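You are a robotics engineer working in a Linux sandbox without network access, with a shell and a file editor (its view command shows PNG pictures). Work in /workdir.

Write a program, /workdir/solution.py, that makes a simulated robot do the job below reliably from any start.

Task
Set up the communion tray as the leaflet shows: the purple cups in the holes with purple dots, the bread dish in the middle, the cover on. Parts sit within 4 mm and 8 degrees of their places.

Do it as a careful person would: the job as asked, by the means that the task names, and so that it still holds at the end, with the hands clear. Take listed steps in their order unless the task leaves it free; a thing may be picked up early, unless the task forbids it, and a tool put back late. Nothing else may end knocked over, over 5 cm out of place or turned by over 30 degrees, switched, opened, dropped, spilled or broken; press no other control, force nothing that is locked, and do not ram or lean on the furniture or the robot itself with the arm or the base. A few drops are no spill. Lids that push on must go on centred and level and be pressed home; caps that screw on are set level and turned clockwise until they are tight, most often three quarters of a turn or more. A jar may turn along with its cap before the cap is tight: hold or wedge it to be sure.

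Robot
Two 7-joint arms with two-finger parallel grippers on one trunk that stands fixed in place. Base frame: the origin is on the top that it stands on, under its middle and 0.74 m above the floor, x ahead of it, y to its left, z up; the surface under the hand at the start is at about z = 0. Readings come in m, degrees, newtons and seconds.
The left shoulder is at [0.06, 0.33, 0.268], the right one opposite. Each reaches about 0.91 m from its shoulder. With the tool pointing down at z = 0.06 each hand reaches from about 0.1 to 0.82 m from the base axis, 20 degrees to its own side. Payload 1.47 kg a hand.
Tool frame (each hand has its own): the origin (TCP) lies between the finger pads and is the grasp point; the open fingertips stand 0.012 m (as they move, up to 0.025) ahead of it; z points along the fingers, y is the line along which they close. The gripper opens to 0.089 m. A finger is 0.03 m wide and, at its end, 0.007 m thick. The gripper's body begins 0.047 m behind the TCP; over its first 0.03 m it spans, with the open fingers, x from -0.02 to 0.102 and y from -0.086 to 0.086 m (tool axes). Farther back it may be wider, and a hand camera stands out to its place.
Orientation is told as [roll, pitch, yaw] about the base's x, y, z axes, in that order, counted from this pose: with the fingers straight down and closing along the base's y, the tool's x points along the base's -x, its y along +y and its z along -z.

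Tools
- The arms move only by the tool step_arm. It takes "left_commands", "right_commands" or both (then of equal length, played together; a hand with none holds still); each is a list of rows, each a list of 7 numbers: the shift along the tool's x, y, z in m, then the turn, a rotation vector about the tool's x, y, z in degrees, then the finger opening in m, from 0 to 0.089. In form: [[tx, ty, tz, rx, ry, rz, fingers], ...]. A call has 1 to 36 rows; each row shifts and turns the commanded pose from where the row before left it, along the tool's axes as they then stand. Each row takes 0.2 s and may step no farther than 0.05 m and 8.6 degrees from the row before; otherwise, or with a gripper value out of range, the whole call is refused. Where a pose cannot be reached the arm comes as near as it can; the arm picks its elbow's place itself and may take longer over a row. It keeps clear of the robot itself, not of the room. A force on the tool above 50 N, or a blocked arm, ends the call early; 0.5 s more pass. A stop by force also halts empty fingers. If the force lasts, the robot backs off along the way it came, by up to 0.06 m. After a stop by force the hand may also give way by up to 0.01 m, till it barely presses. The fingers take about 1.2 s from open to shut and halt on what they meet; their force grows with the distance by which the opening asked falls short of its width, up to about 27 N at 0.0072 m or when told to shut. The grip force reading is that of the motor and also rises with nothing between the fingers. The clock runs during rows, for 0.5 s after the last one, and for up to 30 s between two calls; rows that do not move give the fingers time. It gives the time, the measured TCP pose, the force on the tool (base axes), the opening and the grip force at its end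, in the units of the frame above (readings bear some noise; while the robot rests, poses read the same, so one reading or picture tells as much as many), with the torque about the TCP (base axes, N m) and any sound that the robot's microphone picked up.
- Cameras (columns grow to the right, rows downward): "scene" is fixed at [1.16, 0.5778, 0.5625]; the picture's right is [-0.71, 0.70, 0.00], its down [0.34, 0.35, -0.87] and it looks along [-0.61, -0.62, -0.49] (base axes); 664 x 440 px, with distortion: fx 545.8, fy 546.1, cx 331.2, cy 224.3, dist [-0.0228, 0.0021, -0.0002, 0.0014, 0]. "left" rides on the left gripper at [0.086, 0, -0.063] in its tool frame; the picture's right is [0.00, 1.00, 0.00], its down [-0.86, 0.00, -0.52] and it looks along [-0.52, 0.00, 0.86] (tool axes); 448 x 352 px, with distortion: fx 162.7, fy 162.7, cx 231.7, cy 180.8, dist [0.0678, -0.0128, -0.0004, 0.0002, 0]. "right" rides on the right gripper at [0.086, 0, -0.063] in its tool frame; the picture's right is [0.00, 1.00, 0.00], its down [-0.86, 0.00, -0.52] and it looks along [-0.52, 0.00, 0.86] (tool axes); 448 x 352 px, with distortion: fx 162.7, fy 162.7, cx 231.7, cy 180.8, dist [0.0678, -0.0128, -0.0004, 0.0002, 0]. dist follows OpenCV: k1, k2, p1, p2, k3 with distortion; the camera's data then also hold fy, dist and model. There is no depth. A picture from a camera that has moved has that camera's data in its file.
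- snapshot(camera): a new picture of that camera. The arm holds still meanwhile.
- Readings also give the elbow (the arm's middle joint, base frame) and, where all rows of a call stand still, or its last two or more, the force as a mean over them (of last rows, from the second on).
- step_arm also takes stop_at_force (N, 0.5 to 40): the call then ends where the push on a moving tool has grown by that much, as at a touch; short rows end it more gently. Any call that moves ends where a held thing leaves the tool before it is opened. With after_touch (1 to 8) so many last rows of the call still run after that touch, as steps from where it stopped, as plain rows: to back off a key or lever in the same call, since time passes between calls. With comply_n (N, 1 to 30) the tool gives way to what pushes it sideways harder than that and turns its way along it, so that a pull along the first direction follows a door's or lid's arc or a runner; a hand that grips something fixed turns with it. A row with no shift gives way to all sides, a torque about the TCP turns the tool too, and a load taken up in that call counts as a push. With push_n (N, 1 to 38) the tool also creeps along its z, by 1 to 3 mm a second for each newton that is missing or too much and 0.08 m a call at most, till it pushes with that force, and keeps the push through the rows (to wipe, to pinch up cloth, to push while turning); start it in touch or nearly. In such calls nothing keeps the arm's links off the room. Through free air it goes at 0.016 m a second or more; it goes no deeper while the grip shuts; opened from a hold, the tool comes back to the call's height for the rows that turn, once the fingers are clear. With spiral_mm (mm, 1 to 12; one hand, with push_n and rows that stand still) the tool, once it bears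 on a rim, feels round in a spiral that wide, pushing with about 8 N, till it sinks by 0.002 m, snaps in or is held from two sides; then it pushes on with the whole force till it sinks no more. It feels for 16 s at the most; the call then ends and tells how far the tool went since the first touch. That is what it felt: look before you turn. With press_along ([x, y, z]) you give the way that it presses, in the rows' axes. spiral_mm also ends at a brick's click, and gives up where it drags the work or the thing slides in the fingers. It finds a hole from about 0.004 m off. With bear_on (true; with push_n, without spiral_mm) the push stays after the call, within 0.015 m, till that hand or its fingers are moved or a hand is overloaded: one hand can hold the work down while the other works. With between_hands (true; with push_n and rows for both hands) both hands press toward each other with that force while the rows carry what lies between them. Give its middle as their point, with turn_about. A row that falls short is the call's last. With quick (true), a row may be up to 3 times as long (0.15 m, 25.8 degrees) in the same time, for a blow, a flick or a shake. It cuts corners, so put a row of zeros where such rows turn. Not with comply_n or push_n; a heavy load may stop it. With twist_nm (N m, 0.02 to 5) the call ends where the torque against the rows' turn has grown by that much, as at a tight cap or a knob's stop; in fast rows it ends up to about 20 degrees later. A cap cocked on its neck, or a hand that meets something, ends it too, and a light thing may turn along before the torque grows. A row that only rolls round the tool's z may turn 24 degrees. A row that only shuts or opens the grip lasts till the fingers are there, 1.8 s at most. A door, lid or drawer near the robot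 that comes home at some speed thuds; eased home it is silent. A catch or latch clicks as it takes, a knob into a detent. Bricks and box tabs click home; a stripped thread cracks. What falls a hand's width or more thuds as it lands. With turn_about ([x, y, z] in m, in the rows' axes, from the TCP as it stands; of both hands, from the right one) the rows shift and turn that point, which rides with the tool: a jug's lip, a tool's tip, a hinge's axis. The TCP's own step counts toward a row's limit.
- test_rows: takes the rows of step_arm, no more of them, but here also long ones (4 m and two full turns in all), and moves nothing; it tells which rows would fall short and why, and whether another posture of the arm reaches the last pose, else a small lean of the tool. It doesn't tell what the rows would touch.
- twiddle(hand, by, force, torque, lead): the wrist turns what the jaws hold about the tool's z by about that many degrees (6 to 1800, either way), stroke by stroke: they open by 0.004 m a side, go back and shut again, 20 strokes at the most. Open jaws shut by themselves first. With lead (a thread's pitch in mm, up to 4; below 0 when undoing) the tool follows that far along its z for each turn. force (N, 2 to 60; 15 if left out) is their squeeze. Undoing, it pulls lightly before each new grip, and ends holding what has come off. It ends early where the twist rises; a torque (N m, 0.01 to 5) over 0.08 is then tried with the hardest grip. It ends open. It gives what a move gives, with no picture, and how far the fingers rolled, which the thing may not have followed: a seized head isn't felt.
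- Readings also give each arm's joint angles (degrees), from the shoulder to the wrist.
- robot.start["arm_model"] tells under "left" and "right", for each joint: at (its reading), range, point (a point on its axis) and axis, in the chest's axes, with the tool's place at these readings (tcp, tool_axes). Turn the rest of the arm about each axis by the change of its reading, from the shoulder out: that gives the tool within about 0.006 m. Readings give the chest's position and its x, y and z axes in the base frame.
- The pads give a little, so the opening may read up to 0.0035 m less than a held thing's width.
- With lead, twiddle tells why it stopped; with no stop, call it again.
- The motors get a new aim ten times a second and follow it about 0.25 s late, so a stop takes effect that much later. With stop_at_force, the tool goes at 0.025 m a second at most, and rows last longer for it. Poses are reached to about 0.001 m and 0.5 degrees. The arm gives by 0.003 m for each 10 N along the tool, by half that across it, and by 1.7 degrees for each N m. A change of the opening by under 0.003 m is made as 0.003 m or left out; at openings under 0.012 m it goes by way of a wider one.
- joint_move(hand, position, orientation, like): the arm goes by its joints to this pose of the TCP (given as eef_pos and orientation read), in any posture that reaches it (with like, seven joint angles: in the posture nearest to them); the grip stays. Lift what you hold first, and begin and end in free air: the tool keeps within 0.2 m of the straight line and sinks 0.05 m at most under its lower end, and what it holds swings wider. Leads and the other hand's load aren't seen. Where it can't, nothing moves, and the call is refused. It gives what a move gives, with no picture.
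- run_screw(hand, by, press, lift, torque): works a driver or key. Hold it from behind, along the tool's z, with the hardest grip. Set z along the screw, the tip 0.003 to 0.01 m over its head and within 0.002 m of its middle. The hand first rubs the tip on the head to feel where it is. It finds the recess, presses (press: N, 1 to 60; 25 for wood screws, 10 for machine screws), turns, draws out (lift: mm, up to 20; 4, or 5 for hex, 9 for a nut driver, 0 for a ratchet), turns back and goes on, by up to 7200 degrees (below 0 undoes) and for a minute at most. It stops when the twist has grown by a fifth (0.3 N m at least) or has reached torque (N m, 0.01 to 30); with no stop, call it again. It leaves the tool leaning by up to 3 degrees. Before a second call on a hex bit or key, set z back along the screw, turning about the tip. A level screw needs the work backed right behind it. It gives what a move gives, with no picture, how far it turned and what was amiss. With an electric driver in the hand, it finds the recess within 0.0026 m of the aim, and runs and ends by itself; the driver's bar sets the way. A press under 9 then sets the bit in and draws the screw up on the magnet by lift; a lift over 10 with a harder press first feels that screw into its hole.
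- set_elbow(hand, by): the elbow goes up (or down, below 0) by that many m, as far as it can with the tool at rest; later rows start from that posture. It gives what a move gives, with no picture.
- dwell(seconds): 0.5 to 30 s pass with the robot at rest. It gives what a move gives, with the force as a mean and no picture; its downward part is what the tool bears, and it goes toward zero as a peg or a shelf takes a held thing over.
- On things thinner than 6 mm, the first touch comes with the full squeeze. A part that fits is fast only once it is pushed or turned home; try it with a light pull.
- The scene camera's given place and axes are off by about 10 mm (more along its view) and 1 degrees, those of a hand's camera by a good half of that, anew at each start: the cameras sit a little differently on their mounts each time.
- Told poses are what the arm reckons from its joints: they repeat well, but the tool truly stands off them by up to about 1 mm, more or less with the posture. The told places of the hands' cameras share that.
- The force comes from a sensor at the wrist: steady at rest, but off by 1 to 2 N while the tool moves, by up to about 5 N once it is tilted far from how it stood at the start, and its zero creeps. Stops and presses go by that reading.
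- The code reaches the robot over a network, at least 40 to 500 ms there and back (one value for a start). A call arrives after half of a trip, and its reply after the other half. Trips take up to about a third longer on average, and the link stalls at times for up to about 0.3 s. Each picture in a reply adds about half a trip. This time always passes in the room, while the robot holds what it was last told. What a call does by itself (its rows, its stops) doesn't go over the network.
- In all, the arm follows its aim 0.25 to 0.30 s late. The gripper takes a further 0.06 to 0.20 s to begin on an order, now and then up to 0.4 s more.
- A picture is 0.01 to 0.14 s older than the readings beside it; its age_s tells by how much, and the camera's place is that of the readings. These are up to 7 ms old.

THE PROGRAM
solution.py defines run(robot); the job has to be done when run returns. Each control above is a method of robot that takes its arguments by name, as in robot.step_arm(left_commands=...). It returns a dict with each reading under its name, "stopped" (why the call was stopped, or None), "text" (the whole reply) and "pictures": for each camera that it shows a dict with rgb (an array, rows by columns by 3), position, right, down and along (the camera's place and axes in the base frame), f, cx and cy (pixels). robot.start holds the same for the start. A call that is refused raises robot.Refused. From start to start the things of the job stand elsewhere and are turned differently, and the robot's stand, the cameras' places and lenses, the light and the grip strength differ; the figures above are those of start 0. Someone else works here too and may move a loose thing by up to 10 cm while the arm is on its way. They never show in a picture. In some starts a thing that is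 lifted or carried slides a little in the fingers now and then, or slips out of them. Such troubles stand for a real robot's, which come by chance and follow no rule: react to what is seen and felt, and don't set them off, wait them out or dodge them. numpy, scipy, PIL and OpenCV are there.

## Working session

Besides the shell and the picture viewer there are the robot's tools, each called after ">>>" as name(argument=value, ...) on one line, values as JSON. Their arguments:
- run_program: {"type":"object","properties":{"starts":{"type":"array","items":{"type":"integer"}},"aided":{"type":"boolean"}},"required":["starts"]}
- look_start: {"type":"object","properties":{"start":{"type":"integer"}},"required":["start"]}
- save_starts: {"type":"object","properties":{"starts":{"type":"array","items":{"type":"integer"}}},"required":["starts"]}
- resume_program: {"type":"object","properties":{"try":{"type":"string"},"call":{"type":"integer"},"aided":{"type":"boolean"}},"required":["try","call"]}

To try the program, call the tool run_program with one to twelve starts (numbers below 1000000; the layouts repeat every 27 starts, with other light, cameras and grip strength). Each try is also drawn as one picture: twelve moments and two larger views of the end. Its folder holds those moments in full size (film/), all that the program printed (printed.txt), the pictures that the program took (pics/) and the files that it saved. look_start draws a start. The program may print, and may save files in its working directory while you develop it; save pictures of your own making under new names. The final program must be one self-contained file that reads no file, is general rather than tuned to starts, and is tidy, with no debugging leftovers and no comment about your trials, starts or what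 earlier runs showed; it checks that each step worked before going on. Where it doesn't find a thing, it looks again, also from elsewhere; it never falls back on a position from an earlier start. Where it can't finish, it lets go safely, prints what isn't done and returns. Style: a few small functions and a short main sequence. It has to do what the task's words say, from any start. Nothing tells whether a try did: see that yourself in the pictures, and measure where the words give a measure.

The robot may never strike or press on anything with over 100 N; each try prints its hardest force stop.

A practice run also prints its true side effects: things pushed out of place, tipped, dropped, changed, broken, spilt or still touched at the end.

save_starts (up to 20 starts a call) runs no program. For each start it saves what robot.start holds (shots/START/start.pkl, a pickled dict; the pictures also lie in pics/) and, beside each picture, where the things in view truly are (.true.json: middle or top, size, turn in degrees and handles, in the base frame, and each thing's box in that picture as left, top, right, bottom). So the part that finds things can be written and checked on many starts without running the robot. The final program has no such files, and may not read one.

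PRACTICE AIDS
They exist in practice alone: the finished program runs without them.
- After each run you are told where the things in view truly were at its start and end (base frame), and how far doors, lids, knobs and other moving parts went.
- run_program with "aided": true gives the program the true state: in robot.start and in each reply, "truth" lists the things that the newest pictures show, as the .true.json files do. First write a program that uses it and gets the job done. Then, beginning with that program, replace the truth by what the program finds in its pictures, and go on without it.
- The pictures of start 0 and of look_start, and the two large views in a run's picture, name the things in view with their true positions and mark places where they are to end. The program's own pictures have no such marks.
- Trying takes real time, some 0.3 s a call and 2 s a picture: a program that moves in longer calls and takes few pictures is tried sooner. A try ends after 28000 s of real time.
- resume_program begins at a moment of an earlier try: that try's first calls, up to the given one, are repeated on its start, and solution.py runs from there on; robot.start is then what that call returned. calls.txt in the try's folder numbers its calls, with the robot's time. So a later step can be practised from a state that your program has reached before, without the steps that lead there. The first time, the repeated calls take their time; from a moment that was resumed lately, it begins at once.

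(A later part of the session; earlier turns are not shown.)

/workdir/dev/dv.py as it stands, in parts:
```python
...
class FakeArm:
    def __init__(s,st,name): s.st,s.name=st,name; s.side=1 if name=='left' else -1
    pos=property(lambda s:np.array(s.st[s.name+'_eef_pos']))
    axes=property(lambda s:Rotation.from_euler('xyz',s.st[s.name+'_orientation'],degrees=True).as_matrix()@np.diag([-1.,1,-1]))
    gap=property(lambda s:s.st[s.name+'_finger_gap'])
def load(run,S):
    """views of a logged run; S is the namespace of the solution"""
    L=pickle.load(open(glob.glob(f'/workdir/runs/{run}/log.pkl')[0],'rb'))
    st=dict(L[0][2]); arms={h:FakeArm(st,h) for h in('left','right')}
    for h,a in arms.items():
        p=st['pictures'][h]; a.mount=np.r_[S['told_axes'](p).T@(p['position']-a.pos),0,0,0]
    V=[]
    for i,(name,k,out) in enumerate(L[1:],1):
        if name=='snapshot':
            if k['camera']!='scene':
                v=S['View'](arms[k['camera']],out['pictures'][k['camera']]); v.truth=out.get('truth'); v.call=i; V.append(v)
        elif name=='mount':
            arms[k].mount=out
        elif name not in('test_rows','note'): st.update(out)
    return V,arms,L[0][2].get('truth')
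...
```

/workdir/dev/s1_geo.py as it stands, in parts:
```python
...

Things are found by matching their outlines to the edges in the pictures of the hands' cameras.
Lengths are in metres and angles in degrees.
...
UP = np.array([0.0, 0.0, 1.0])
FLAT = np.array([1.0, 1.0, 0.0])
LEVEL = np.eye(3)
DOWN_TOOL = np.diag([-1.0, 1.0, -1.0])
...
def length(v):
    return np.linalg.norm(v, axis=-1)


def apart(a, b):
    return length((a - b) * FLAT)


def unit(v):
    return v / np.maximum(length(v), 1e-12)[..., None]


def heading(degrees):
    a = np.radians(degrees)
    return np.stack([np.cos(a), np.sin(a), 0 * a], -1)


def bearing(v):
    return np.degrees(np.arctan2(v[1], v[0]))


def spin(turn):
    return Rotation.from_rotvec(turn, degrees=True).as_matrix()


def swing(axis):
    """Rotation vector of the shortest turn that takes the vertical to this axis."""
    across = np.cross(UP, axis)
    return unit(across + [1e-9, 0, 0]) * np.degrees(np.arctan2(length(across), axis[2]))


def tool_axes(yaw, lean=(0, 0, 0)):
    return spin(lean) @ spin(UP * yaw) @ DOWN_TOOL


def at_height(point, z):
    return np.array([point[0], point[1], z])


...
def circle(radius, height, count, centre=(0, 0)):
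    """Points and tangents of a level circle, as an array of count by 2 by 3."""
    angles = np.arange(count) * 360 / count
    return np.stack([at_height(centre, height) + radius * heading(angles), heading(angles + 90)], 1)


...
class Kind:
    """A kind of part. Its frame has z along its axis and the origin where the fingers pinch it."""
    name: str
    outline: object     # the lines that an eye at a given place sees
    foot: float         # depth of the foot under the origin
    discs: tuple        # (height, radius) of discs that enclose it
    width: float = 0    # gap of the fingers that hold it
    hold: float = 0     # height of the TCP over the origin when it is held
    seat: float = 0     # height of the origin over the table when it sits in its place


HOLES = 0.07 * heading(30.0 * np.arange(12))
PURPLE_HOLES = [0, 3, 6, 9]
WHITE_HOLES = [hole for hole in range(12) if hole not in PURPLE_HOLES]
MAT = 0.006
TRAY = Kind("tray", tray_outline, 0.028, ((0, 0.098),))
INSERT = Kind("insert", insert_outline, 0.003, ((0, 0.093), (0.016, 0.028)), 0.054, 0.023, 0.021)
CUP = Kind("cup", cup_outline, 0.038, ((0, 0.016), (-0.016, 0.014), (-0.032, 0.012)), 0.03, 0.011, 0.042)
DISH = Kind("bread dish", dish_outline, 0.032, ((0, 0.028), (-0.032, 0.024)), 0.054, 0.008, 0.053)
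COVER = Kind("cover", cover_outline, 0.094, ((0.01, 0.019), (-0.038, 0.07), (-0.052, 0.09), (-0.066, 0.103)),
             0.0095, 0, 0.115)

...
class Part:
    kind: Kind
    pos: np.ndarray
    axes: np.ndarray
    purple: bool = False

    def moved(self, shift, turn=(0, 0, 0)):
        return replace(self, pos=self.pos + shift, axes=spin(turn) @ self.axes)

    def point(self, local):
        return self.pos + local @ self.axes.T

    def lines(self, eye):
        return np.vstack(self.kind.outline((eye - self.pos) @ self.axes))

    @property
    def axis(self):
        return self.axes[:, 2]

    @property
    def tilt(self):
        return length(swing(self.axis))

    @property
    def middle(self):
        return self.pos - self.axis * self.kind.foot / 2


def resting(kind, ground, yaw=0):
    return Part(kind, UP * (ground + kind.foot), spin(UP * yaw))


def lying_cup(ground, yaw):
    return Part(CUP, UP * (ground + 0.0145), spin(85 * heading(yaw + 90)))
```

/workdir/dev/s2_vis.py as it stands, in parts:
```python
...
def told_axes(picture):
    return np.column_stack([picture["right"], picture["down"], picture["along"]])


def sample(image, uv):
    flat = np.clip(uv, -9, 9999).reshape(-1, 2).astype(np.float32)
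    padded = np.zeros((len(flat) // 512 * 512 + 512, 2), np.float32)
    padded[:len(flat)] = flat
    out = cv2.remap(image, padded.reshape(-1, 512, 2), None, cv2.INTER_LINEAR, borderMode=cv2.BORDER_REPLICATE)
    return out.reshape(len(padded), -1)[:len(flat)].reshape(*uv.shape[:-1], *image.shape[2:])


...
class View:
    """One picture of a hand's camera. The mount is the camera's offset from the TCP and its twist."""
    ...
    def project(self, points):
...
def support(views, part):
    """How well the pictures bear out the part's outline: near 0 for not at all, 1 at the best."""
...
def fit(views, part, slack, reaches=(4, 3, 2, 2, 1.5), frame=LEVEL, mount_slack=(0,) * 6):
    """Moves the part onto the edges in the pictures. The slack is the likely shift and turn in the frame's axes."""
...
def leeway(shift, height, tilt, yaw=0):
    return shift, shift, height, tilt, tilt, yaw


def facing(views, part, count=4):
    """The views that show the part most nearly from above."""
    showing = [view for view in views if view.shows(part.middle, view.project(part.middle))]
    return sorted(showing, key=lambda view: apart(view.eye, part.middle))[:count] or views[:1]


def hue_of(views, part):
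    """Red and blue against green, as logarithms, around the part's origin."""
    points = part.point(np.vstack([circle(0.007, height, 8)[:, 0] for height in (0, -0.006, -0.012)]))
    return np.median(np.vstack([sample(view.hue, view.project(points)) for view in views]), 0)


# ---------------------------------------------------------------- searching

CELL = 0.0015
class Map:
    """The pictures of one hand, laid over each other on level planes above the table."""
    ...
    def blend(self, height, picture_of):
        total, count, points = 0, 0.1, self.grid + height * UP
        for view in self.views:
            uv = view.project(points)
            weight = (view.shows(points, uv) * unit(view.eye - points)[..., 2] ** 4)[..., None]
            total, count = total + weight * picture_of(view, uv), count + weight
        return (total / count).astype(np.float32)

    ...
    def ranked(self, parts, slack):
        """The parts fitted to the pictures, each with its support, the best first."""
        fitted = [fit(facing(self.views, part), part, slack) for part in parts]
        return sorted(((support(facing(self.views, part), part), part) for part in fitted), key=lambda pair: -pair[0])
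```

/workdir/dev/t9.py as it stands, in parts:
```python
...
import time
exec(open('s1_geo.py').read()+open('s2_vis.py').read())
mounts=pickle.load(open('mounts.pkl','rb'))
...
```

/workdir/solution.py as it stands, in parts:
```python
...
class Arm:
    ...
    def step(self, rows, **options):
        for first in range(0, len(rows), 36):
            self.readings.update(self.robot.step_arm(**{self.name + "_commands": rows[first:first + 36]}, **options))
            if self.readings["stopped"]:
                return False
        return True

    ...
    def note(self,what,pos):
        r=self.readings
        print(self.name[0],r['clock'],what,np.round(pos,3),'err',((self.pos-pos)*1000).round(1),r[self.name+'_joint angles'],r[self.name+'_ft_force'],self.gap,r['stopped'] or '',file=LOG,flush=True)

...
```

View /workdir/v/a.png

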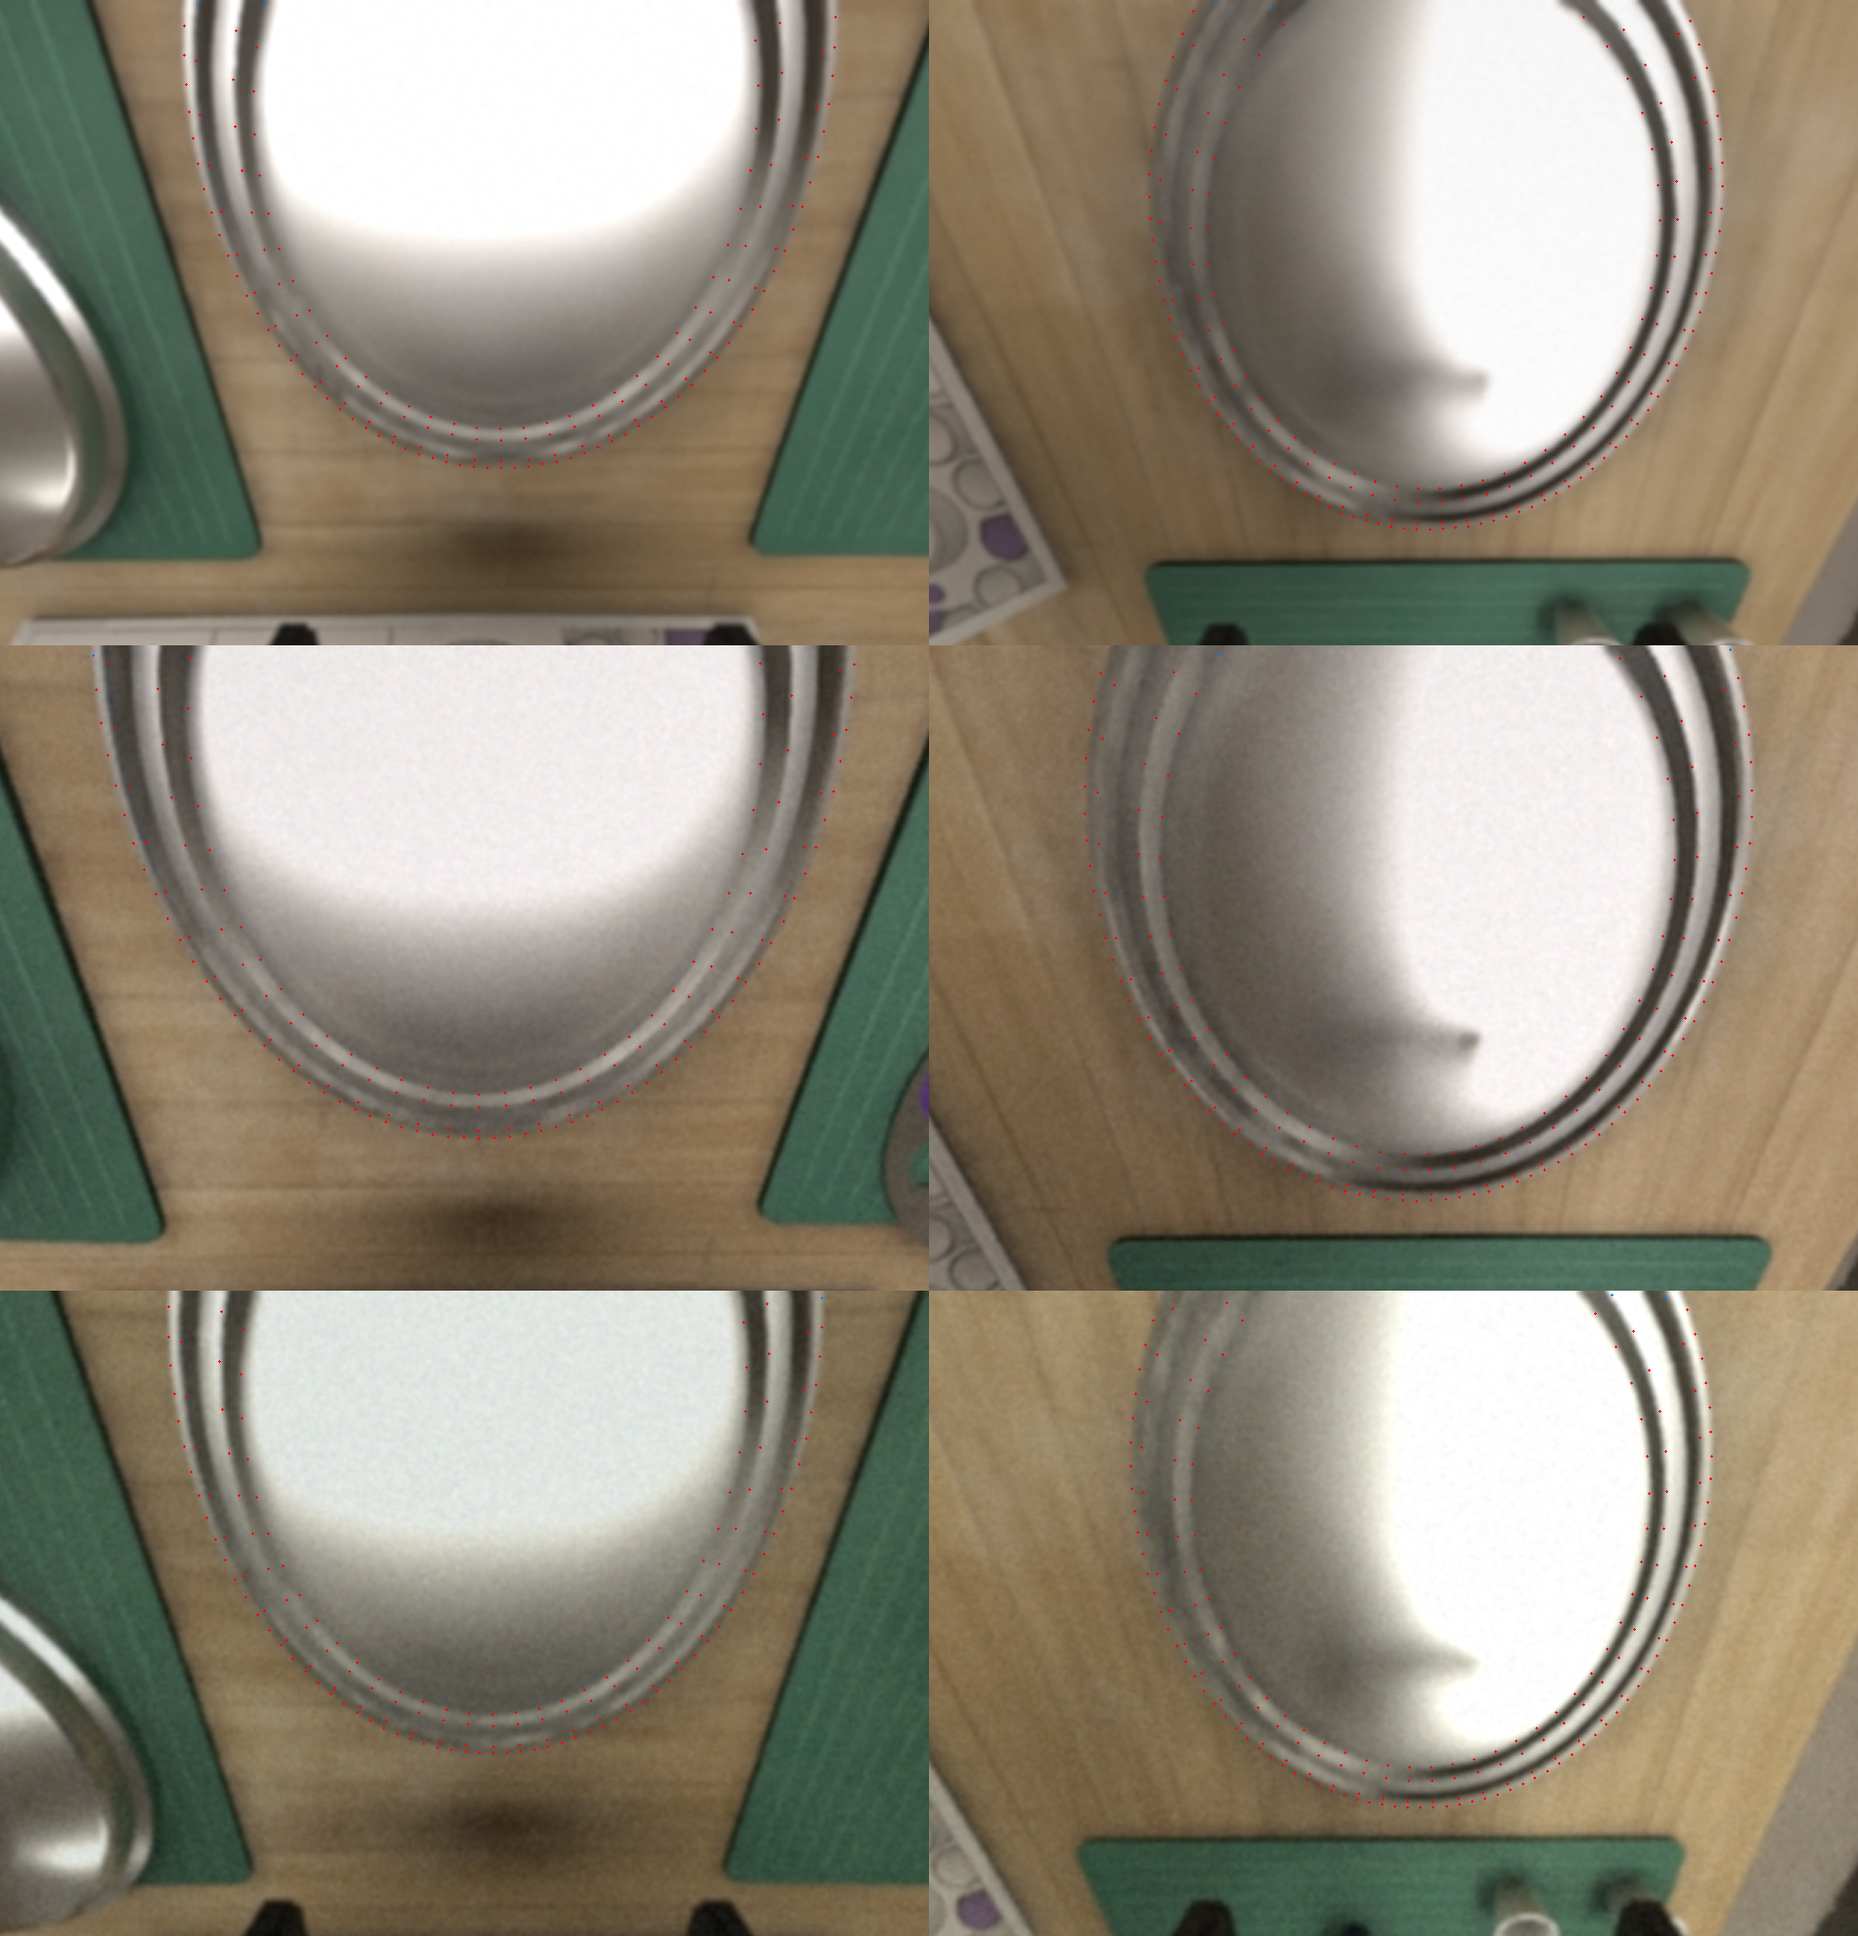

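```bash
cd /workdir/dev && python3 - <<'E'
s=open('s2_vis.py').read()
a=s.index('def hue_of('); b=s.index('# ---------------------------------------------------------------- searching')
s=s[:a]+'''def colour_of(views, part):
    """The colour that most of the part shows around its origin, or None where that is mixed or another."""
    depths = (0.007, 0.018, 0.029) if 45 < part.tilt < 135 else (0, 0.004, 0.008)
    points = part.point(np.vstack([circle(0.004, -depth, 8)[:, 0] for depth in depths]))
    red, blue = np.vstack([sample(view.hue, view.project(points)) - view.arm.grey for view in views]).T
    shares = {"purple": np.minimum(red, blue) > 0.15, "gold": (red - blue > 0.4) & (red > 0),
              "white": (np.abs(red - blue + 0.05) < 0.17) & (np.abs(red + blue) < 0.18)}
    return next((name for name, share in shares.items() if share.mean() > 0.6), None)


'''+s[b:]
s+='''
    def open_ground(self, tray):
        """Places on the bare table and on the mats, each with its distance from anything else."""
        hue = cv2.GaussianBlur(self.blend(MAT / 2, lambda view, uv: sample(view.hue, uv)), (0, 0), 2)
        seen = self.blend(MAT / 2, lambda view, uv: 1.0)[..., 0] > 0.7
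        hue -= np.median(hue[seen & (np.abs(apart(self.grid, tray.pos) - 0.12) < 0.01)], 0)
        for height, ground in ((0, length(hue) < 0.1), (MAT, hue[..., 0] < -0.25)):
            margins = ndimage.distance_transform_edt(np.pad(ground & seen, 1))[1:-1:7, 1:-1:7] * CELL
            wide = margins > 0.025
            yield from zip(self.grid[::7, ::7][wide] + height * UP, margins[wide])
'''
open('s2_vis.py','w').write(s)
s=open('s1_geo.py').read()
s=s.replace("    purple: bool = False\n","    colour: str = None\n")
s=s.replace('''    seat: float = 0     # height of the origin over the table when it sits in its place
''','''    seat: float = 0     # height of the origin over the table when it sits in its place
    entry: float = 0    # how deep it goes into its place
''')
s=s.replace("0.054, 0.023, 0.021)","0.054, 0.023, 0.021, 0.01)").replace("0.03, 0.011, 0.042)","\n           0.03, 0.011, 0.042, 0.017)").replace("0.054, 0.008, 0.053)","0.054, 0.008, 0.053, 0.016)").replace("0.0095, 0, 0.115)","0.0095, 0, 0.115, 0.007)").replace("0.012)), \n","0.012)),\n")
s=s.replace('''

def resting(''','''
    @property
    def discs(self):
        """Rows of x, y, top and radius of upright cylinders that enclose the part."""
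        lift = np.sin(np.radians(self.tilt))
        return [[*(self.point(height * UP) + lift * radius * UP), radius] for height, radius in self.kind.discs]


def resting(''')
open('s1_geo.py','w').write(s)
E
cat > s3_arm.py <<'E'


# ---------------------------------------------------------------- arms

CLEAR = 0.15        # at this height of the TCP an empty hand passes over everything
REACH = 0.705       # from the shoulder, with the fingers straight down
YAWS = np.arange(40, 286, 7.5)


class Mishap(Exception):
    """Something did not go as planned; the step is tried again after a new look."""


class Arm:
    def __init__(self, robot, readings, name):
        self.robot, self.readings, self.name = robot, readings, name
        self.side = 1 if name == "left" else -1
        self.shoulder = np.array([0.06, 0.33 * self.side, 0])
        self.opening, self.held, self.grey = 0.089, None, None
        picture = readings["pictures"][name]
        self.mount = self.told_mount = np.r_[(picture["position"] - self.pos) @ told_axes(picture), 0, 0, 0]

    @property
    def pos(self):
        return np.array(self.readings[self.name + "_eef_pos"])

    @property
    def axes(self):
        angles = self.readings[self.name + "_orientation"]
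        return Rotation.from_euler("xyz", angles, degrees=True).as_matrix() @ DOWN_TOOL

    @property
    def gap(self):
        return self.readings[self.name + "_finger_gap"]

    def wrapped(self, yaw):
        return self.side * ((self.side * yaw + 30) % 360 - 30)

    def yaw_and_lean(self, axes):
        lean = swing(-axes[:, 2])
        return self.wrapped(bearing(-spin(-lean) @ axes[:, 0])), lean

    def rows(self, pos, axes, stride):
        (yaw0, lean0), (yaw1, lean1) = self.yaw_and_lean(self.axes), self.yaw_and_lean(axes)
        count = int(max(length(pos - self.pos) / stride, (abs(yaw1 - yaw0) + length(lean1 - lean0)) / 8)) + 1
        way = [tool_axes(yaw0 + share * (yaw1 - yaw0), lean0 + share * (lean1 - lean0))
               for share in np.linspace(0, 1, count + 1)]
        return [[*((pos - self.pos) @ before / count).tolist(),
                 *Rotation.from_matrix(before.T @ after).as_rotvec(degrees=True).tolist(), self.opening]
                for before, after in zip(way, way[1:])]

    def step(self, rows, **options):
        """Plays the rows and returns why they were stopped, if they were."""
        for first in range(0, len(rows), 36):
            self.readings.update(self.robot.step_arm(**{self.name + "_commands": rows[first:first + 36]}, **options))
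            if self.readings["stopped"]:
                break
        if self.held and self.gap < self.opening + 0.002:
            name, self.held = self.held.kind.name, None
            raise Mishap(f"the {name} is not between the fingers")
        return self.readings["stopped"]

    def move(self, pos, axes=None, exact=False):
        axes = self.axes if axes is None else axes
        for _ in range(3):
            if self.step(self.rows(pos, axes, 0.04)):
                raise Mishap(f"the {self.name} arm was stopped")
            if not exact or length(self.pos - pos) < 0.003:
                return
        raise Mishap(f"the {self.name} arm does not get to its place")

    def feel(self, pos, force=3):
        """Moves slowly and tells whether the hand met something on the way."""
        return bool(self.step(self.rows(pos, self.axes, 0.004), stop_at_force=force))

    def grip(self, opening):
        self.opening = float(opening)
        self.step([[0, 0, 0, 0, 0, 0, self.opening]] * 2)

    def rise(self, height):
        if self.pos[2] < height - 0.01:
            self.move(at_height(self.pos, height))

    def travel(self, pos, axes):
        """Rises to the height of this place, or to a clear height, and goes across to it."""
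        self.rise(min(pos[2], CLEAR + 0.05 * bool(self.held)))
        self.move(pos, axes)
        self.raise_elbow()

    def raise_elbow(self):
        """Brings an elbow that has drifted to one side back over the shoulder."""
        joints = self.readings[self.name + "_joint angles"]
        if not self.held and self.pos[2] > CLEAR - 0.01 and (abs(joints[2]) > 50 or abs(joints[4]) > 70):
            azimuth = -self.side * bearing(self.pos - self.shoulder)
            roll = azimuth + self.side * self.yaw_and_lean(self.axes)[0] - 180
            try:
                self.readings.update(self.robot.joint_move(
                    hand=self.name, position=self.pos.tolist(), orientation=self.readings[self.name + "_orientation"],
                    like=[azimuth, 10, 0, 115, 0, 60, roll]))
            except self.robot.Refused:
                pass

    def park(self):
        place = np.array([0.47, 0.46 * self.side, 0.26])
        if length(self.pos - place) > 0.02:
            self.travel(place, tool_axes(180))

    def snap(self):
        return View(self, self.robot.snapshot(camera=self.name)["pictures"][self.name])

    def look(self, point, height=CLEAR, yaw=180, tilt=0, offset=(0.06, 0)):
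        """Takes a picture with the point at this offset from the line of the fingers."""
        axes = tool_axes(self.side * yaw) @ spin([0, tilt, 0])
        aside = point - axes[:, :2] @ offset
        self.travel(aside + axes[:, 2] * (height - aside[2]) / axes[2, 2], axes)
        return self.snap()

    def lookouts(self, near):
        """Points to look at on this arm's half of the table, beginning near the given one."""
        grid = [np.array([x, y * self.side, 0]) for x in (0.45, 0.57, 0.68) for y in (-0.08, 0.08, 0.25, 0.45)]
        return [near] + sorted((point for point in grid if apart(point, self.shoulder) < REACH),
                               key=lambda point: apart(point, near))

    def note_grip(self, part):
        """Keeps the part's pose in the tool's frame."""
        self.held = replace(part, pos=(part.pos - self.pos) @ self.axes, axes=self.axes.T @ part.axes)

    def in_hand(self):
        return replace(self.held, pos=self.pos + self.axes @ self.held.pos, axes=self.axes @ self.held.axes)

    def pose_for(self, goal, yaw):
        """The TCP and tool axes that have the held part upright with its origin at the goal."""
        axes = tool_axes(yaw, -swing(tool_axes(yaw) @ self.held.axis))
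        return goal - axes @ self.held.pos, axes

    def let_go(self, margin=0.013):
        width, self.held = self.held.kind.width, None
        self.grip(width + margin)


def hand_points(opening):
    """Points on the surface of the fingers, the gripper and the wrist, in the tool's frame."""
    fingers = [(x, side * (opening / 2 + out), z) for x in (-0.015, 0, 0.015) for side in (1, -1)
               for out, z in ((0, 0.023), (0.007, 0.023), (0.013, 0), (0.028, -0.022), (0.042, -0.045))]
    body = itertools.product(np.linspace(-0.02, 0.102, 5), np.linspace(-0.086, 0.086, 7), [-0.047])
    wrist = itertools.product([-0.065], (-0.04, 0, 0.04), np.arange(-0.09, -0.3, -0.03))
    return np.array([*fingers, *body, *wrist])


def clearance(points, parts):
    """The least distance of the points from the parts, beside them or above them."""
    discs = np.array([disc for part in parts for disc in part.discs] + [[9, 9, 0, 0]])
    offsets = points[:, None] - discs[:, :3]
    return np.maximum(length(offsets[..., :2]) - discs[:, 3], offsets[..., 2]).min()
E
cat > s4_job.py <<'E'


# ---------------------------------------------------------------- finding things

SLACK = {TRAY: leeway(0.004, 0.001, 0), INSERT: leeway(0.01, 0.01, 2, 5), CUP: leeway(0.004, 0.004, 6),
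         DISH: leeway(0.004, 0.004, 10), COVER: leeway(0.004, 0.002, 2, 10)}
COLOURS = {CUP: ("purple", "white"), DISH: ("gold",), COVER: ("gold",)}


def find(arm, guesses, near):
    """Looks around, from near a point outward, until one picture shows a large part."""
    kind = guesses[0].kind
    for point in arm.lookouts(near):
        chart = Map([arm.look(point, 0.2, offset=(0.02, 0))])
        for score, part in chart.ranked(chart.spot(guesses, 3), SLACK[kind]):
            if score > 0.55 and colour_of(chart.views, part.moved(0.06 * UP * (kind is TRAY))) != "gold":
                return part
    raise Mishap(f"the {kind.name} is not to be seen")


def calibrate(arm, insert):
    """Finds how the camera sits on the hand, and its colour cast, from all round the insert."""
    views = []
    for yaw, tilt in ((180, 0), (200, 10), (240, 0), (190, 20), (150, -15), (100, 20), (55, 0), (120, 0)):
        views.append(arm.look(insert.pos, 0.145, yaw, tilt, (0.03, 0)))
        insert = fit(views, insert, leeway(0.02, 0.02, 2, 5), (9, 7, 5, 4, 3, 2, 2), mount_slack=[0.01] * 3 + [1] * 3)
        if support(views[-1:], insert) < 0.5:
            arm.mount = arm.told_mount
            raise Mishap("the insert is not where it was")
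    steel = insert.point(0.7 * HOLES[WHITE_HOLES])
    arm.grey = np.median(np.vstack([sample(view.hue, view.project(steel)) for view in views]), 0)
    return insert


def sight_insert(arm, near):
    guesses = [resting(INSERT, ground, yaw) for ground in np.arange(-0.012, 0.04, 0.01) for yaw in range(0, 90, 6)]
    insert = find(arm, guesses, near)
    return calibrate(arm, insert) if arm.grey is None else inspect(arm, insert)


def inspect(arm, part):
    """Measures a part anew from two sides."""
    ahead = 0.06 if part.kind in (CUP, DISH) else 0.035
    chart = Map([arm.look(part.middle, CLEAR + 0.01, offset=(ahead, side)) for side in (-0.04, 0.04)])
    nearby = [guess for guess in chart.spot([part.moved(-part.pos * FLAT)], 12) if apart(guess.pos, part.pos) < 0.025]
    score, found = chart.ranked([part] + nearby, SLACK[part.kind])[0]
    if score < 0.42 or part.colour not in (None, colour_of(chart.views, found)):
        raise Mishap(f"the {part.kind.name} is not where it was")
    return found


def loose_parts(chart):
    """What may be a cup, the dish or the cover in the pictures, each with its support."""
    searches = [([resting(CUP, MAT / 2)], 16), ([lying_cup(MAT / 3, yaw) for yaw in range(0, 360, 15)], 40),
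                ([resting(DISH, MAT / 2)], 4), ([resting(COVER, MAT)], 3)]
    for guesses, count in searches:
        kind = guesses[0].kind
        turns = range(0, 180, 20) if kind is COVER else [0]
        parts = [part.moved(0, turn * UP) for part in chart.spot(guesses, count) for turn in turns]
        for score, part in chart.ranked(parts, SLACK[kind]):
            part.colour = colour_of(facing(chart.views, part, 2), part)
            if score > 0.36 and part.colour in COLOURS[kind]:
                yield score, part


def overlap(one, other):
    large = max(one, other, key=lambda part: part.kind.discs[-1][1])
    return apart(one.middle, other.middle) < large.kind.discs[-1][1] + 0.008 * (large.kind is not COVER)


# ---------------------------------------------------------------- the job

class Job:
    def __init__(self, robot):
        readings = dict(robot.start)
        self.left, self.right = self.arms = [Arm(robot, readings, name) for name in ("left", "right")]
        self.tray = self.insert = self.origin = None
        self.loose, self.filled, self.charts, self.surveys = None, {}, {}, 0

    def use(self, arm):
        """Gets the other arm out of the way."""
        (self.left if arm is self.right else self.right).park()
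        return arm

    def nearer(self, point):
        return self.left if point[1] > 0 else self.right

    def hole(self, index):
        return Part(CUP, at_height(self.insert.point(HOLES[index]), CUP.seat), LEVEL)

    def check_holes(self, views, holes):
        for index in holes:
            seat = self.hole(index)
            cup = fit(views, seat, leeway(0.002, 0.003, 3), (3, 2, 1.5))
            colour = "purple" if index in PURPLE_HOLES else "white"
            self.filled.pop(index, None)
            if support(views, cup) > 0.4 and length(cup.pos - seat.pos) < 0.004 and colour_of(views, cup) == colour:
                self.filled[index] = seat

    def check_tray(self, arm):
        """Measures the tray and the insert in it and sees which holes hold their cups."""
        self.tray = find(arm, [resting(TRAY, 0)], self.tray.pos)
        views = [arm.look(self.tray.pos, CLEAR + 0.01, offset=offset) for offset in ((0.02, -0.04), (0.02, 0.04), (-0.02, 0))]
        turns = [self.insert.moved((self.tray.pos - self.insert.pos) * FLAT, turn * UP) for turn in range(-45, 45, 5)]
        self.insert = max((fit(views, part, leeway(0.002, 0, 0, 3)) for part in turns), key=lambda part: support(views, part))
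        self.tray = fit(views, self.tray, leeway(0.002, 0, 0), (2, 1.5))
        self.check_holes(views, range(12))

    def survey(self):
        """The parts that are not yet in their places. The table is searched when they are not known."""
        if self.loose is None:
            shift, found = 0.03 * heading(137.0 * self.surveys) * (self.surveys > 0), []
            self.surveys += 1
            for arm in (self.right, self.left):
                self.use(arm)
                if arm.grey is None:
                    sight_insert(arm, self.insert.pos)
                points = [(0.46, 0.1), (0.6, 0.08), (0.7, 0.13), (0.72, 0.3), (0.59, 0.27), (0.46, 0.3),
                          (0.46, 0.48), (0.59, 0.46), (0.71, 0.46)]
                self.charts[arm] = Map([arm.look(np.array([x, y * arm.side, 0]) + shift, 0.18) for x, y in points])
                found += loose_parts(self.charts[arm])
            self.check_tray(self.left)
            self.loose = []
            for _, part in sorted(found, key=lambda pair: (pair[1].kind is CUP, -pair[0])):
                if not any(overlap(part, other) or part.kind is other.kind is not CUP
                           for other in [*self.loose, *self.filled.values()]):
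                    self.loose.append(part)
        return self.loose

    def others(self, part):
        """What stands in the way of a hand that goes for this part."""
        known = [*(self.loose or []), *self.filled.values()]
        if apart(part.pos, self.tray.pos) > 0.09:
            known.append(self.tray)
        return [other for other in known if other.kind is not part.kind or apart(other.middle, part.middle) > 0.015]

    def grasps(self, arm, part):
        """The tool's poses that can take the part."""
        out = (part.pos - arm.shoulder) * FLAT
        stretch = np.cross(unit(out), UP) * max(length(out) - REACH, 0) * 260
        if part.tilt > 35:
            yaws = arm.wrapped(bearing(part.axis) + np.array([180, 0]))
            tcp = part.pos + 0.0125 * UP - 0.003 * part.axis * FLAT
            return [(tcp, tool_axes(yaw, stretch)) for yaw in yaws if YAWS[0] <= arm.side * yaw <= YAWS[-1]][:1]
        yaws = arm.side * YAWS
        if part.kind in (INSERT, COVER):
            yaws = arm.wrapped(bearing(part.axes[:, 0]) + np.arange(0, 360, 90 if part.kind is INSERT else 180))
        lean = stretch + swing(part.axis) * (part.tilt > 7)
        return [(part.point(part.kind.hold * UP), tool_axes(yaw, lean))
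                for yaw in yaws if YAWS[0] <= arm.side * yaw <= YAWS[-1]]

    def best_grasp(self, arm, part, yaw=180):
        """The clearance, TCP and axes of the roomiest grasp; among equals, the one nearest to this yaw."""
        hand, others = hand_points(part.kind.width + 0.016), self.others(part)
        rated = [(clearance(tcp + hand @ axes.T, others), tcp, axes) for tcp, axes in self.grasps(arm, part)]
        return max(rated, key=lambda grasp: min(grasp[0], 0.012)
                   - 1e-5 * abs(arm.yaw_and_lean(grasp[2])[0] - arm.wrapped(yaw)))

    def pick(self, arm, part, yaw=180):
        if part in (self.loose or []):
            self.loose.remove(part)
        part = inspect(arm, part)
        _, tcp, axes = self.best_grasp(arm, part, yaw)
        arm.opening = part.kind.width + 0.016
        arm.travel(at_height(tcp, CLEAR), axes)
        arm.move(tcp - axes[:, 2] * (0.04 if part.kind is COVER else 0.03), axes)
        view = arm.snap()
        if support([view], fit([view], part, leeway(0.002, 0, 0), (3, 2))) < 0.25:
            raise Mishap(f"the {part.kind.name} is not where it was")
        if arm.feel(tcp):
            raise Mishap(f"the fingers met something on the way to the {part.kind.name}")
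        self.origin = arm.pos, arm.axes
        arm.note_grip(part)
        arm.held.pos[1] = 0
        arm.grip(max(part.kind.width - 0.006, 0))
        if arm.gap > part.kind.width + 0.005:
            raise Mishap(f"the {part.kind.name} sits askew between the fingers")

    def carry(self, arm, tcp, axes):
        """Takes the held part over a place, with its foot clear of what lies on the way."""
        hang = arm.pos[2] - arm.in_hand().pos[2] + arm.held.kind.foot
        way = np.linspace(arm.pos, tcp, 30) * FLAT
        tops = [top for other in self.loose or [] for x, y, top, radius in other.discs
                if apart(way, np.array([x, y, 0])).min() < radius + max(0.06, arm.held.kind.discs[0][1])]
        arm.travel(at_height(tcp, max([0.05, *tops]) + 0.012 + hang), axes)

    def place(self, arm, goal, yaw):
        """Lowers the held part into its place; goal(view) gives that place as a picture shows it."""
        kind = arm.held.kind
        self.carry(arm, *arm.pose_for(goal(None), yaw))
        for nudge in ((0, 0), (0.003, 0), (-0.003, 0), (0, 0.0025), (0, -0.0025)):
            tcp, axes = arm.pose_for(goal(None), yaw)
            arm.move(tcp + UP * (0.048 if kind is CUP else kind.entry + 0.018), axes)
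            view = arm.snap()
            arm.note_grip(fit([view], arm.in_hand(), (0.002, 0.0005, 0.003, 0.5, 5, 1), (5, 4, 3, 2, 2, 1.5), arm.axes))
            tcp, axes = arm.pose_for(goal(view), yaw)
            tcp += axes[:, :2] @ nudge
            arm.move(tcp + UP * (kind.entry + 0.012), axes, exact=True)
            arm.move(tcp + UP * (kind.entry + 0.005), axes)
            if arm.feel(tcp - 0.008 * UP, 3 if kind is CUP else 4) and arm.pos[2] - tcp[2] < 0.55 * kind.entry:
                return arm.let_go()
        raise Mishap(f"the {kind.name} does not go into its place")

    def on_insert(self, local, height):
        """A goal that follows the insert."""
        def goal(view):
            if view:
                insert = fit([view], self.insert, leeway(0.002, 0, 0, 1), (3, 2, 1.5))
                if support([view], insert) < 0.3:
                    raise Mishap("the tray is not where it was")
                self.insert = insert
            return at_height(self.insert.point(local), height)
        return goal

    def free_spot(self, arm, part, lean):
        """A bare place for the part, and a yaw at which the hand has room to lean outward there."""
        others, ring, rated = self.others(part), circle(0.04, 0.01, 12)[:, 0], []
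        ground = [(spot, margin) for spot, margin in self.charts[arm].open_ground(self.tray)
                  if spot[0] > 0.38 and 0.36 < apart(spot, arm.shoulder) < 0.62]
        for yaw in arm.side * np.array([55, 70, 85, 100]):
            hand = hand_points(0.06) @ (tool_axes(yaw) @ spin([0, lean, 0])).T + 0.043 * UP
            rated += [(min(margin, 0.045) + 2 * min(clearance(spot + np.vstack([hand, ring]), others), 0.02)
                       - 0.02 * apart(spot, part.pos), spot, yaw) for spot, margin in ground]
        if not rated:
            raise Mishap("there is no free place on the table")
        return max(rated, key=lambda entry: entry[0])[1:]

    def shift(self, arm, part):
        """Moves a part to a free place. A lying cup is tipped up so far that it rocks onto its foot."""
        spot, yaw = self.free_spot(arm, part, 66 * (part.tilt > 35))
        self.pick(arm, part)
        slope = np.degrees(np.arctan2(arm.held.axis[0], -arm.held.axis[2]))
        lean = min(slope - 18, 66) if 35 < slope < 94 else 0
        axes = tool_axes(yaw) @ spin([0, lean, 0]) if abs(slope) > 35 else arm.pose_for(spot, yaw)[1]
        down = replace(part, pos=axes @ arm.held.pos, axes=axes @ arm.held.axes)
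        edges = down.point(np.vstack([circle(part.kind.discs[0][1], 0, 24), circle(part.kind.discs[-1][1], -part.kind.foot, 24)])[:, 0])
        tcp = spot - down.middle * FLAT - edges[:, 2].min() * UP
        self.carry(arm, tcp, tool_axes(yaw))
        arm.move(arm.pos, axes)
        arm.move(tcp + 0.012 * UP, axes, exact=True)
        if not arm.feel(tcp - 0.01 * UP):
            raise Mishap("the table was not felt")
        down = arm.in_hand()
        arm.let_go(0.025)
        arm.move(arm.pos - 0.04 * axes[:, 2] + 0.025 * UP)
        arm.travel(at_height(arm.pos, CLEAR), tool_axes(yaw))
        if down.tilt < 35:
            down = replace(part, pos=at_height(down.point(-part.kind.foot * UP), spot[2] + part.kind.foot), axes=LEVEL)
        self.loose.append(down)

    def ready(self, parts):
        """The part that is easiest to take. If it lies or is hemmed in, that is mended and None returned."""
        rooms = {part: self.best_grasp(self.nearer(part.pos), part)[0] for part in parts}
        part = max(parts, key=lambda part: (rooms[part] > 0.001, part.tilt < 35, round(min(rooms[part], 0.01), 3),
                                            self.nearer(part.pos).pos[2] < 0.25, -apart(part.pos, self.tray.pos)))
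        arm = self.use(self.nearer(part.pos))
        neighbours = [other for other in self.loose if other is not part and other.kind is not COVER
                      and apart(other.middle, part.middle) < 0.07]
        if rooms[part] < 0.001 and neighbours:
            self.shift(arm, min(neighbours, key=lambda other: apart(other.middle, part.middle)))
        elif part.tilt > 35:
            self.shift(arm, part)
        else:
            return part

    def wanted(self, kind, colour):
        parts = [part for part in self.survey() if part.kind is kind and part.colour == colour]
        if not parts:
            raise Mishap(f"no {colour} {kind.name} is to be seen")
        return parts

    def sits(self, arm, part):
        found = inspect(arm, part)
        seated = apart(found.pos, self.tray.pos) < 0.004 and abs(found.pos[2] - part.kind.seat) < 0.004
        if not seated or found.tilt > (6 if part.kind is DISH else 2.5):
            raise Mishap(f"the {part.kind.name} does not sit right")
        return found

    def recover(self):
        """Puts back what a hand still holds, clears the hands and forgets where the loose parts are."""
        for arm in self.arms:
            if arm.held:
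                tcp, axes = self.origin
                self.carry(arm, tcp, axes)
                arm.move(tcp + 0.015 * UP, axes)
                arm.feel(tcp - 0.008 * UP)
                arm.let_go()
            arm.rise(CLEAR)
        self.loose = None

    def seat_insert(self):
        arm = self.use(self.right)
        insert = sight_insert(arm, self.insert.pos if self.insert else np.array([0.45, -0.33, 0]))
        self.insert = insert
        self.tray = inspect(arm, find(arm, [resting(TRAY, 0)], np.array([0.5, -0.03, 0])))
        self.pick(arm, insert)
        self.place(arm, lambda view: at_height(self.tray.pos, INSERT.seat), 180)
        self.insert = Part(INSERT, at_height(self.tray.pos, INSERT.seat), LEVEL)
        self.insert = self.sits(arm, self.insert)
        return True

    def fill(self, colour, holes):
        self.survey()
        free = [index for index in holes if index not in self.filled]
        if not free:
            return True
        cup = self.ready(self.wanted(CUP, colour))
        if cup:
            arm = self.nearer(cup.pos)
            index = max(free, key=lambda index: arm.side * self.hole(index).pos[1])
            yaw = arm.side * (85 + (arm.side * (bearing(self.hole(index).pos - self.insert.pos) + 90) - 85) % 180)
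            self.pick(arm, cup, yaw)
            self.place(arm, self.on_insert(HOLES[index], CUP.seat), yaw)
            self.check_holes([arm.look(self.hole(index).pos, yaw=arm.side * yaw)], [index])
            if index not in self.filled:
                raise Mishap("the cup does not sit in its hole")

    def seat_dish(self):
        dish = self.ready(self.wanted(DISH, "gold"))
        if dish:
            arm = self.nearer(dish.pos)
            self.pick(arm, dish)
            self.place(arm, self.on_insert(0 * UP, DISH.seat), 180)
            return self.sits(arm, Part(DISH, at_height(self.insert.pos, DISH.seat), LEVEL))

    def seat_cover(self):
        cover = self.wanted(COVER, "gold")[0]
        arm = self.use(self.nearer(cover.pos))
        self.check_tray(arm)
        self.pick(arm, cover)
        self.place(arm, lambda view: at_height(self.tray.pos, COVER.seat), arm.side * 90)
        return self.sits(arm, Part(COVER, at_height(self.tray.pos, COVER.seat), spin(90 * UP)))


def persist(job, step):
    """Repeats a step until it reports that it is done."""
    mishaps = 0
    for _ in range(40):
        try:
            if mishaps and job.loose is False:
                job.recover()
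            if step():
                return True
        except Mishap as mishap:
            print(f"Trying again: {mishap}.")
            job.recover()
            mishaps += 1
            if mishaps > 4:
                break
    return False


def run(robot):
    job = Job(robot)
    steps = [("the insert in the tray", job.seat_insert),
             ("the purple cups in their holes", lambda: job.fill("purple", PURPLE_HOLES)),
             ("the white cups in their holes", lambda: job.fill("white", WHITE_HOLES)),
             ("the bread dish in the middle", job.seat_dish),
             ("the cover on", job.seat_cover)]
    job.right.park()
    while steps and persist(job, steps[0][1]):
        steps.pop(0)
    for arm in job.arms:
        arm.park()
    print("Not done: " + "; ".join(name for name, _ in steps) if steps else "The tray is set up.")
E
cat > log.py <<'E'


import pickle as _pk, sys as _sys, traceback as _tb, time as _time
_F = open('log.txt', 'w'); _LOG = []; _S = {'truth': [], 'clock': 0}
def _w(*a): print(f"{_S['clock']:6.1f} #{len(_LOG)}", *a, file=_F, flush=True)
def _near(p):
    T = [o for o in _S['truth'] if p.kind.name.split()[-1] in o['name'].split()[-1]]
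    if not T: return ''
    o = min(T, key=lambda o: length(o['centre'] - p.middle))
    c = p.point(UP * {CUP: -.019, DISH: -.016, TRAY: -.014, INSERT: .0065, COVER: -.042}[p.kind])
    return f" d{((c - o['centre']) * 1000).round(1)} t{o['tilt']} y{o['yaw']}" if length(c - o['centre']) < .03 else ' FALSE'
def _d(x):
    if isinstance(x, Part): return f"<{x.colour or ''} {x.kind.name} {x.middle.round(4)} t{x.tilt:.0f} b{bearing(x.axis if x.tilt > 20 else x.axes[:, 0]):.0f}{_near(x)}>"
    if isinstance(x, Arm): return x.name
    if isinstance(x, np.ndarray): return str(x.round(4)) if x.size < 7 else 'M'
    if isinstance(x, (list, tuple)): return '[' + ' '.join(map(_d, x[:16])) + ']'
    if isinstance(x, float): return f'{x:.3f}'
    if isinstance(x, View): return f'v{x.call}'
    return str(x) if isinstance(x, (int, str, bool, type(None))) else ''
class _Log:
    def __init__(s, robot):
        s.r = robot; s.start = robot.start; s.Refused = robot.Refused; _LOG.append(('start', {}, robot.start)); s.known = list(robot.start.get('truth') or [])
    def __getattr__(s, name):
        def call(**k):
            out = getattr(s.r, name)(**k); _LOG.append((name, k, out)); _S['clock'] = out.get('clock', _S['clock'])
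            if name == 'snapshot' and out.get('truth') is not None: _S['truth'] = out['truth']
            if name == 'joint_move': _w('  joint_move', out[k['hand'] + '_joint angles'])
            if out.get('stopped') and 'as much as was asked' not in out['stopped']: _w('  STOP', out['stopped'][:150])
            if 'sound' in out.get('text', ''): _w('  SOUND', [l for l in out['text'].split('\n') if 'sound' in l])
            return out
        return call
def _wrap(owner, name, before=False, only=None):
    f = owner[name] if isinstance(owner, dict) else getattr(owner, name)
    def g(*a, **k):
        who = _sys._getframe(1).f_code.co_name
        if only and who not in only: return f(*a, **k)
        if before: _w(name, _d(a))
        r = f(*a, **k)
        if not before: _w(' ', who + '.' + name, _d([x for x in a if isinstance(x, (Arm, list, np.ndarray)) and name != 'ranked'][:2]), '->', _d(r[:1] if name == 'ranked' else r))
        return r
    if isinstance(owner, dict): owner[name] = g
    else: setattr(owner, name, g)
_G = globals()
for _n in ('pick', 'place', 'shift', 'recover'): _wrap(Job, _n, True)
for _n in ('best_grasp',): _wrap(Job, _n, only=('pick',))
for _n in ('free_spot',): _wrap(Job, _n)
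_wrap(Map, 'ranked', only=('find', 'inspect'))
_wrap(_G, 'calibrate')
_wrap(_G, 'fit', only=('place', 'goal', 'check_hand', 'check_tray', 'pick'))
_wrap(_G, 'support', only=('pick', 'goal', 'calibrate', 'check_hand'))
_snap, _feel, _grip, _move, _survey, _holes, _init = Arm.snap, Arm.feel, Arm.grip, Arm.move, Job.survey, Job.check_holes, Mishap.__init__
def _snap2(s):
    _LOG.append(('mount', s.name, (s.mount, s.grey))); v = _snap(s); v.call = len(_LOG) - 1; return v
def _feel2(s, pos, force=3):
    r = _feel(s, pos, force); _w('  feel', r, ((s.pos - pos) * 1000).round(1), 'z', s.pos[2]); return r
def _grip2(s, o):
    try: _grip(s, o)
    finally: _w('  grip', round(o, 4), s.gap, s.readings[s.name + '_finger_force'], s.readings[s.name + '_ft_force'])
def _move2(s, pos, axes=None, **k):
    try: _move(s, pos, axes, **k)
    finally:
        j = s.readings[s.name + '_joint angles']
        if length(s.pos - pos) > .004 or abs(j[2]) > 80 or abs(j[4]) > 100 or abs(j[6]) > 168: _w('  MOVE', s.name, pos.round(3), ((s.pos - pos) * 1000).round(1), j)
def _survey2(s):
    new = s.loose is None; r = _survey(s)
    if new:
        keep = _S['truth']; _S['truth'] = [o for c in _LOG[-140:] if c[0] == 'snapshot' for o in c[2].get('truth') or []]
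        _w('survey\n' + '\n'.join('           ' + _d(p) for p in r)); _S['truth'] = keep
    return r
def _holes2(s, views, holes):
    _holes(s, views, holes); _w('  holes', sorted(s.filled), [round(float(support(views, fit(views, s.hole(i), leeway(.002, .003, 3), (3, 2, 1.5)))), 2) for i in holes])
def _init2(s, *a):
    _init(s, *a); _w('MISHAP', *a)
Arm.snap, Arm.feel, Arm.grip, Arm.move, Job.survey, Job.check_holes, Mishap.__init__ = _snap2, _feel2, _grip2, _move2, _survey2, _holes2, _init2
_run = run
def run(robot):
    L = _Log(robot)
    try:
        _run(L)
    except Exception:
        _w(_tb.format_exc()); raise
    finally:
        _w('cpu', _time.process_time())
        _pk.dump(_LOG, open('log.pkl', 'wb'))
E
cat > mk.sh <<'E'
cd /workdir/dev
if [ "$1" = final ]; then cat s1_geo.py s2_vis.py s3_arm.py s4_job.py > ../solution.py; else cat s1_geo.py s2_vis.py s3_arm.py s4_job.py log.py > ../solution.py; fi
python3 -m py_compile ../solution.py && wc -l ../solution.py; rm -rf ../__pycache__
E
sed -i "s/            arms\[k\].mount=out/            arms[k].mount,arms[k].grey=out/" dv.py; sh mk.sh
```

```text
1003 ../solution.py
```

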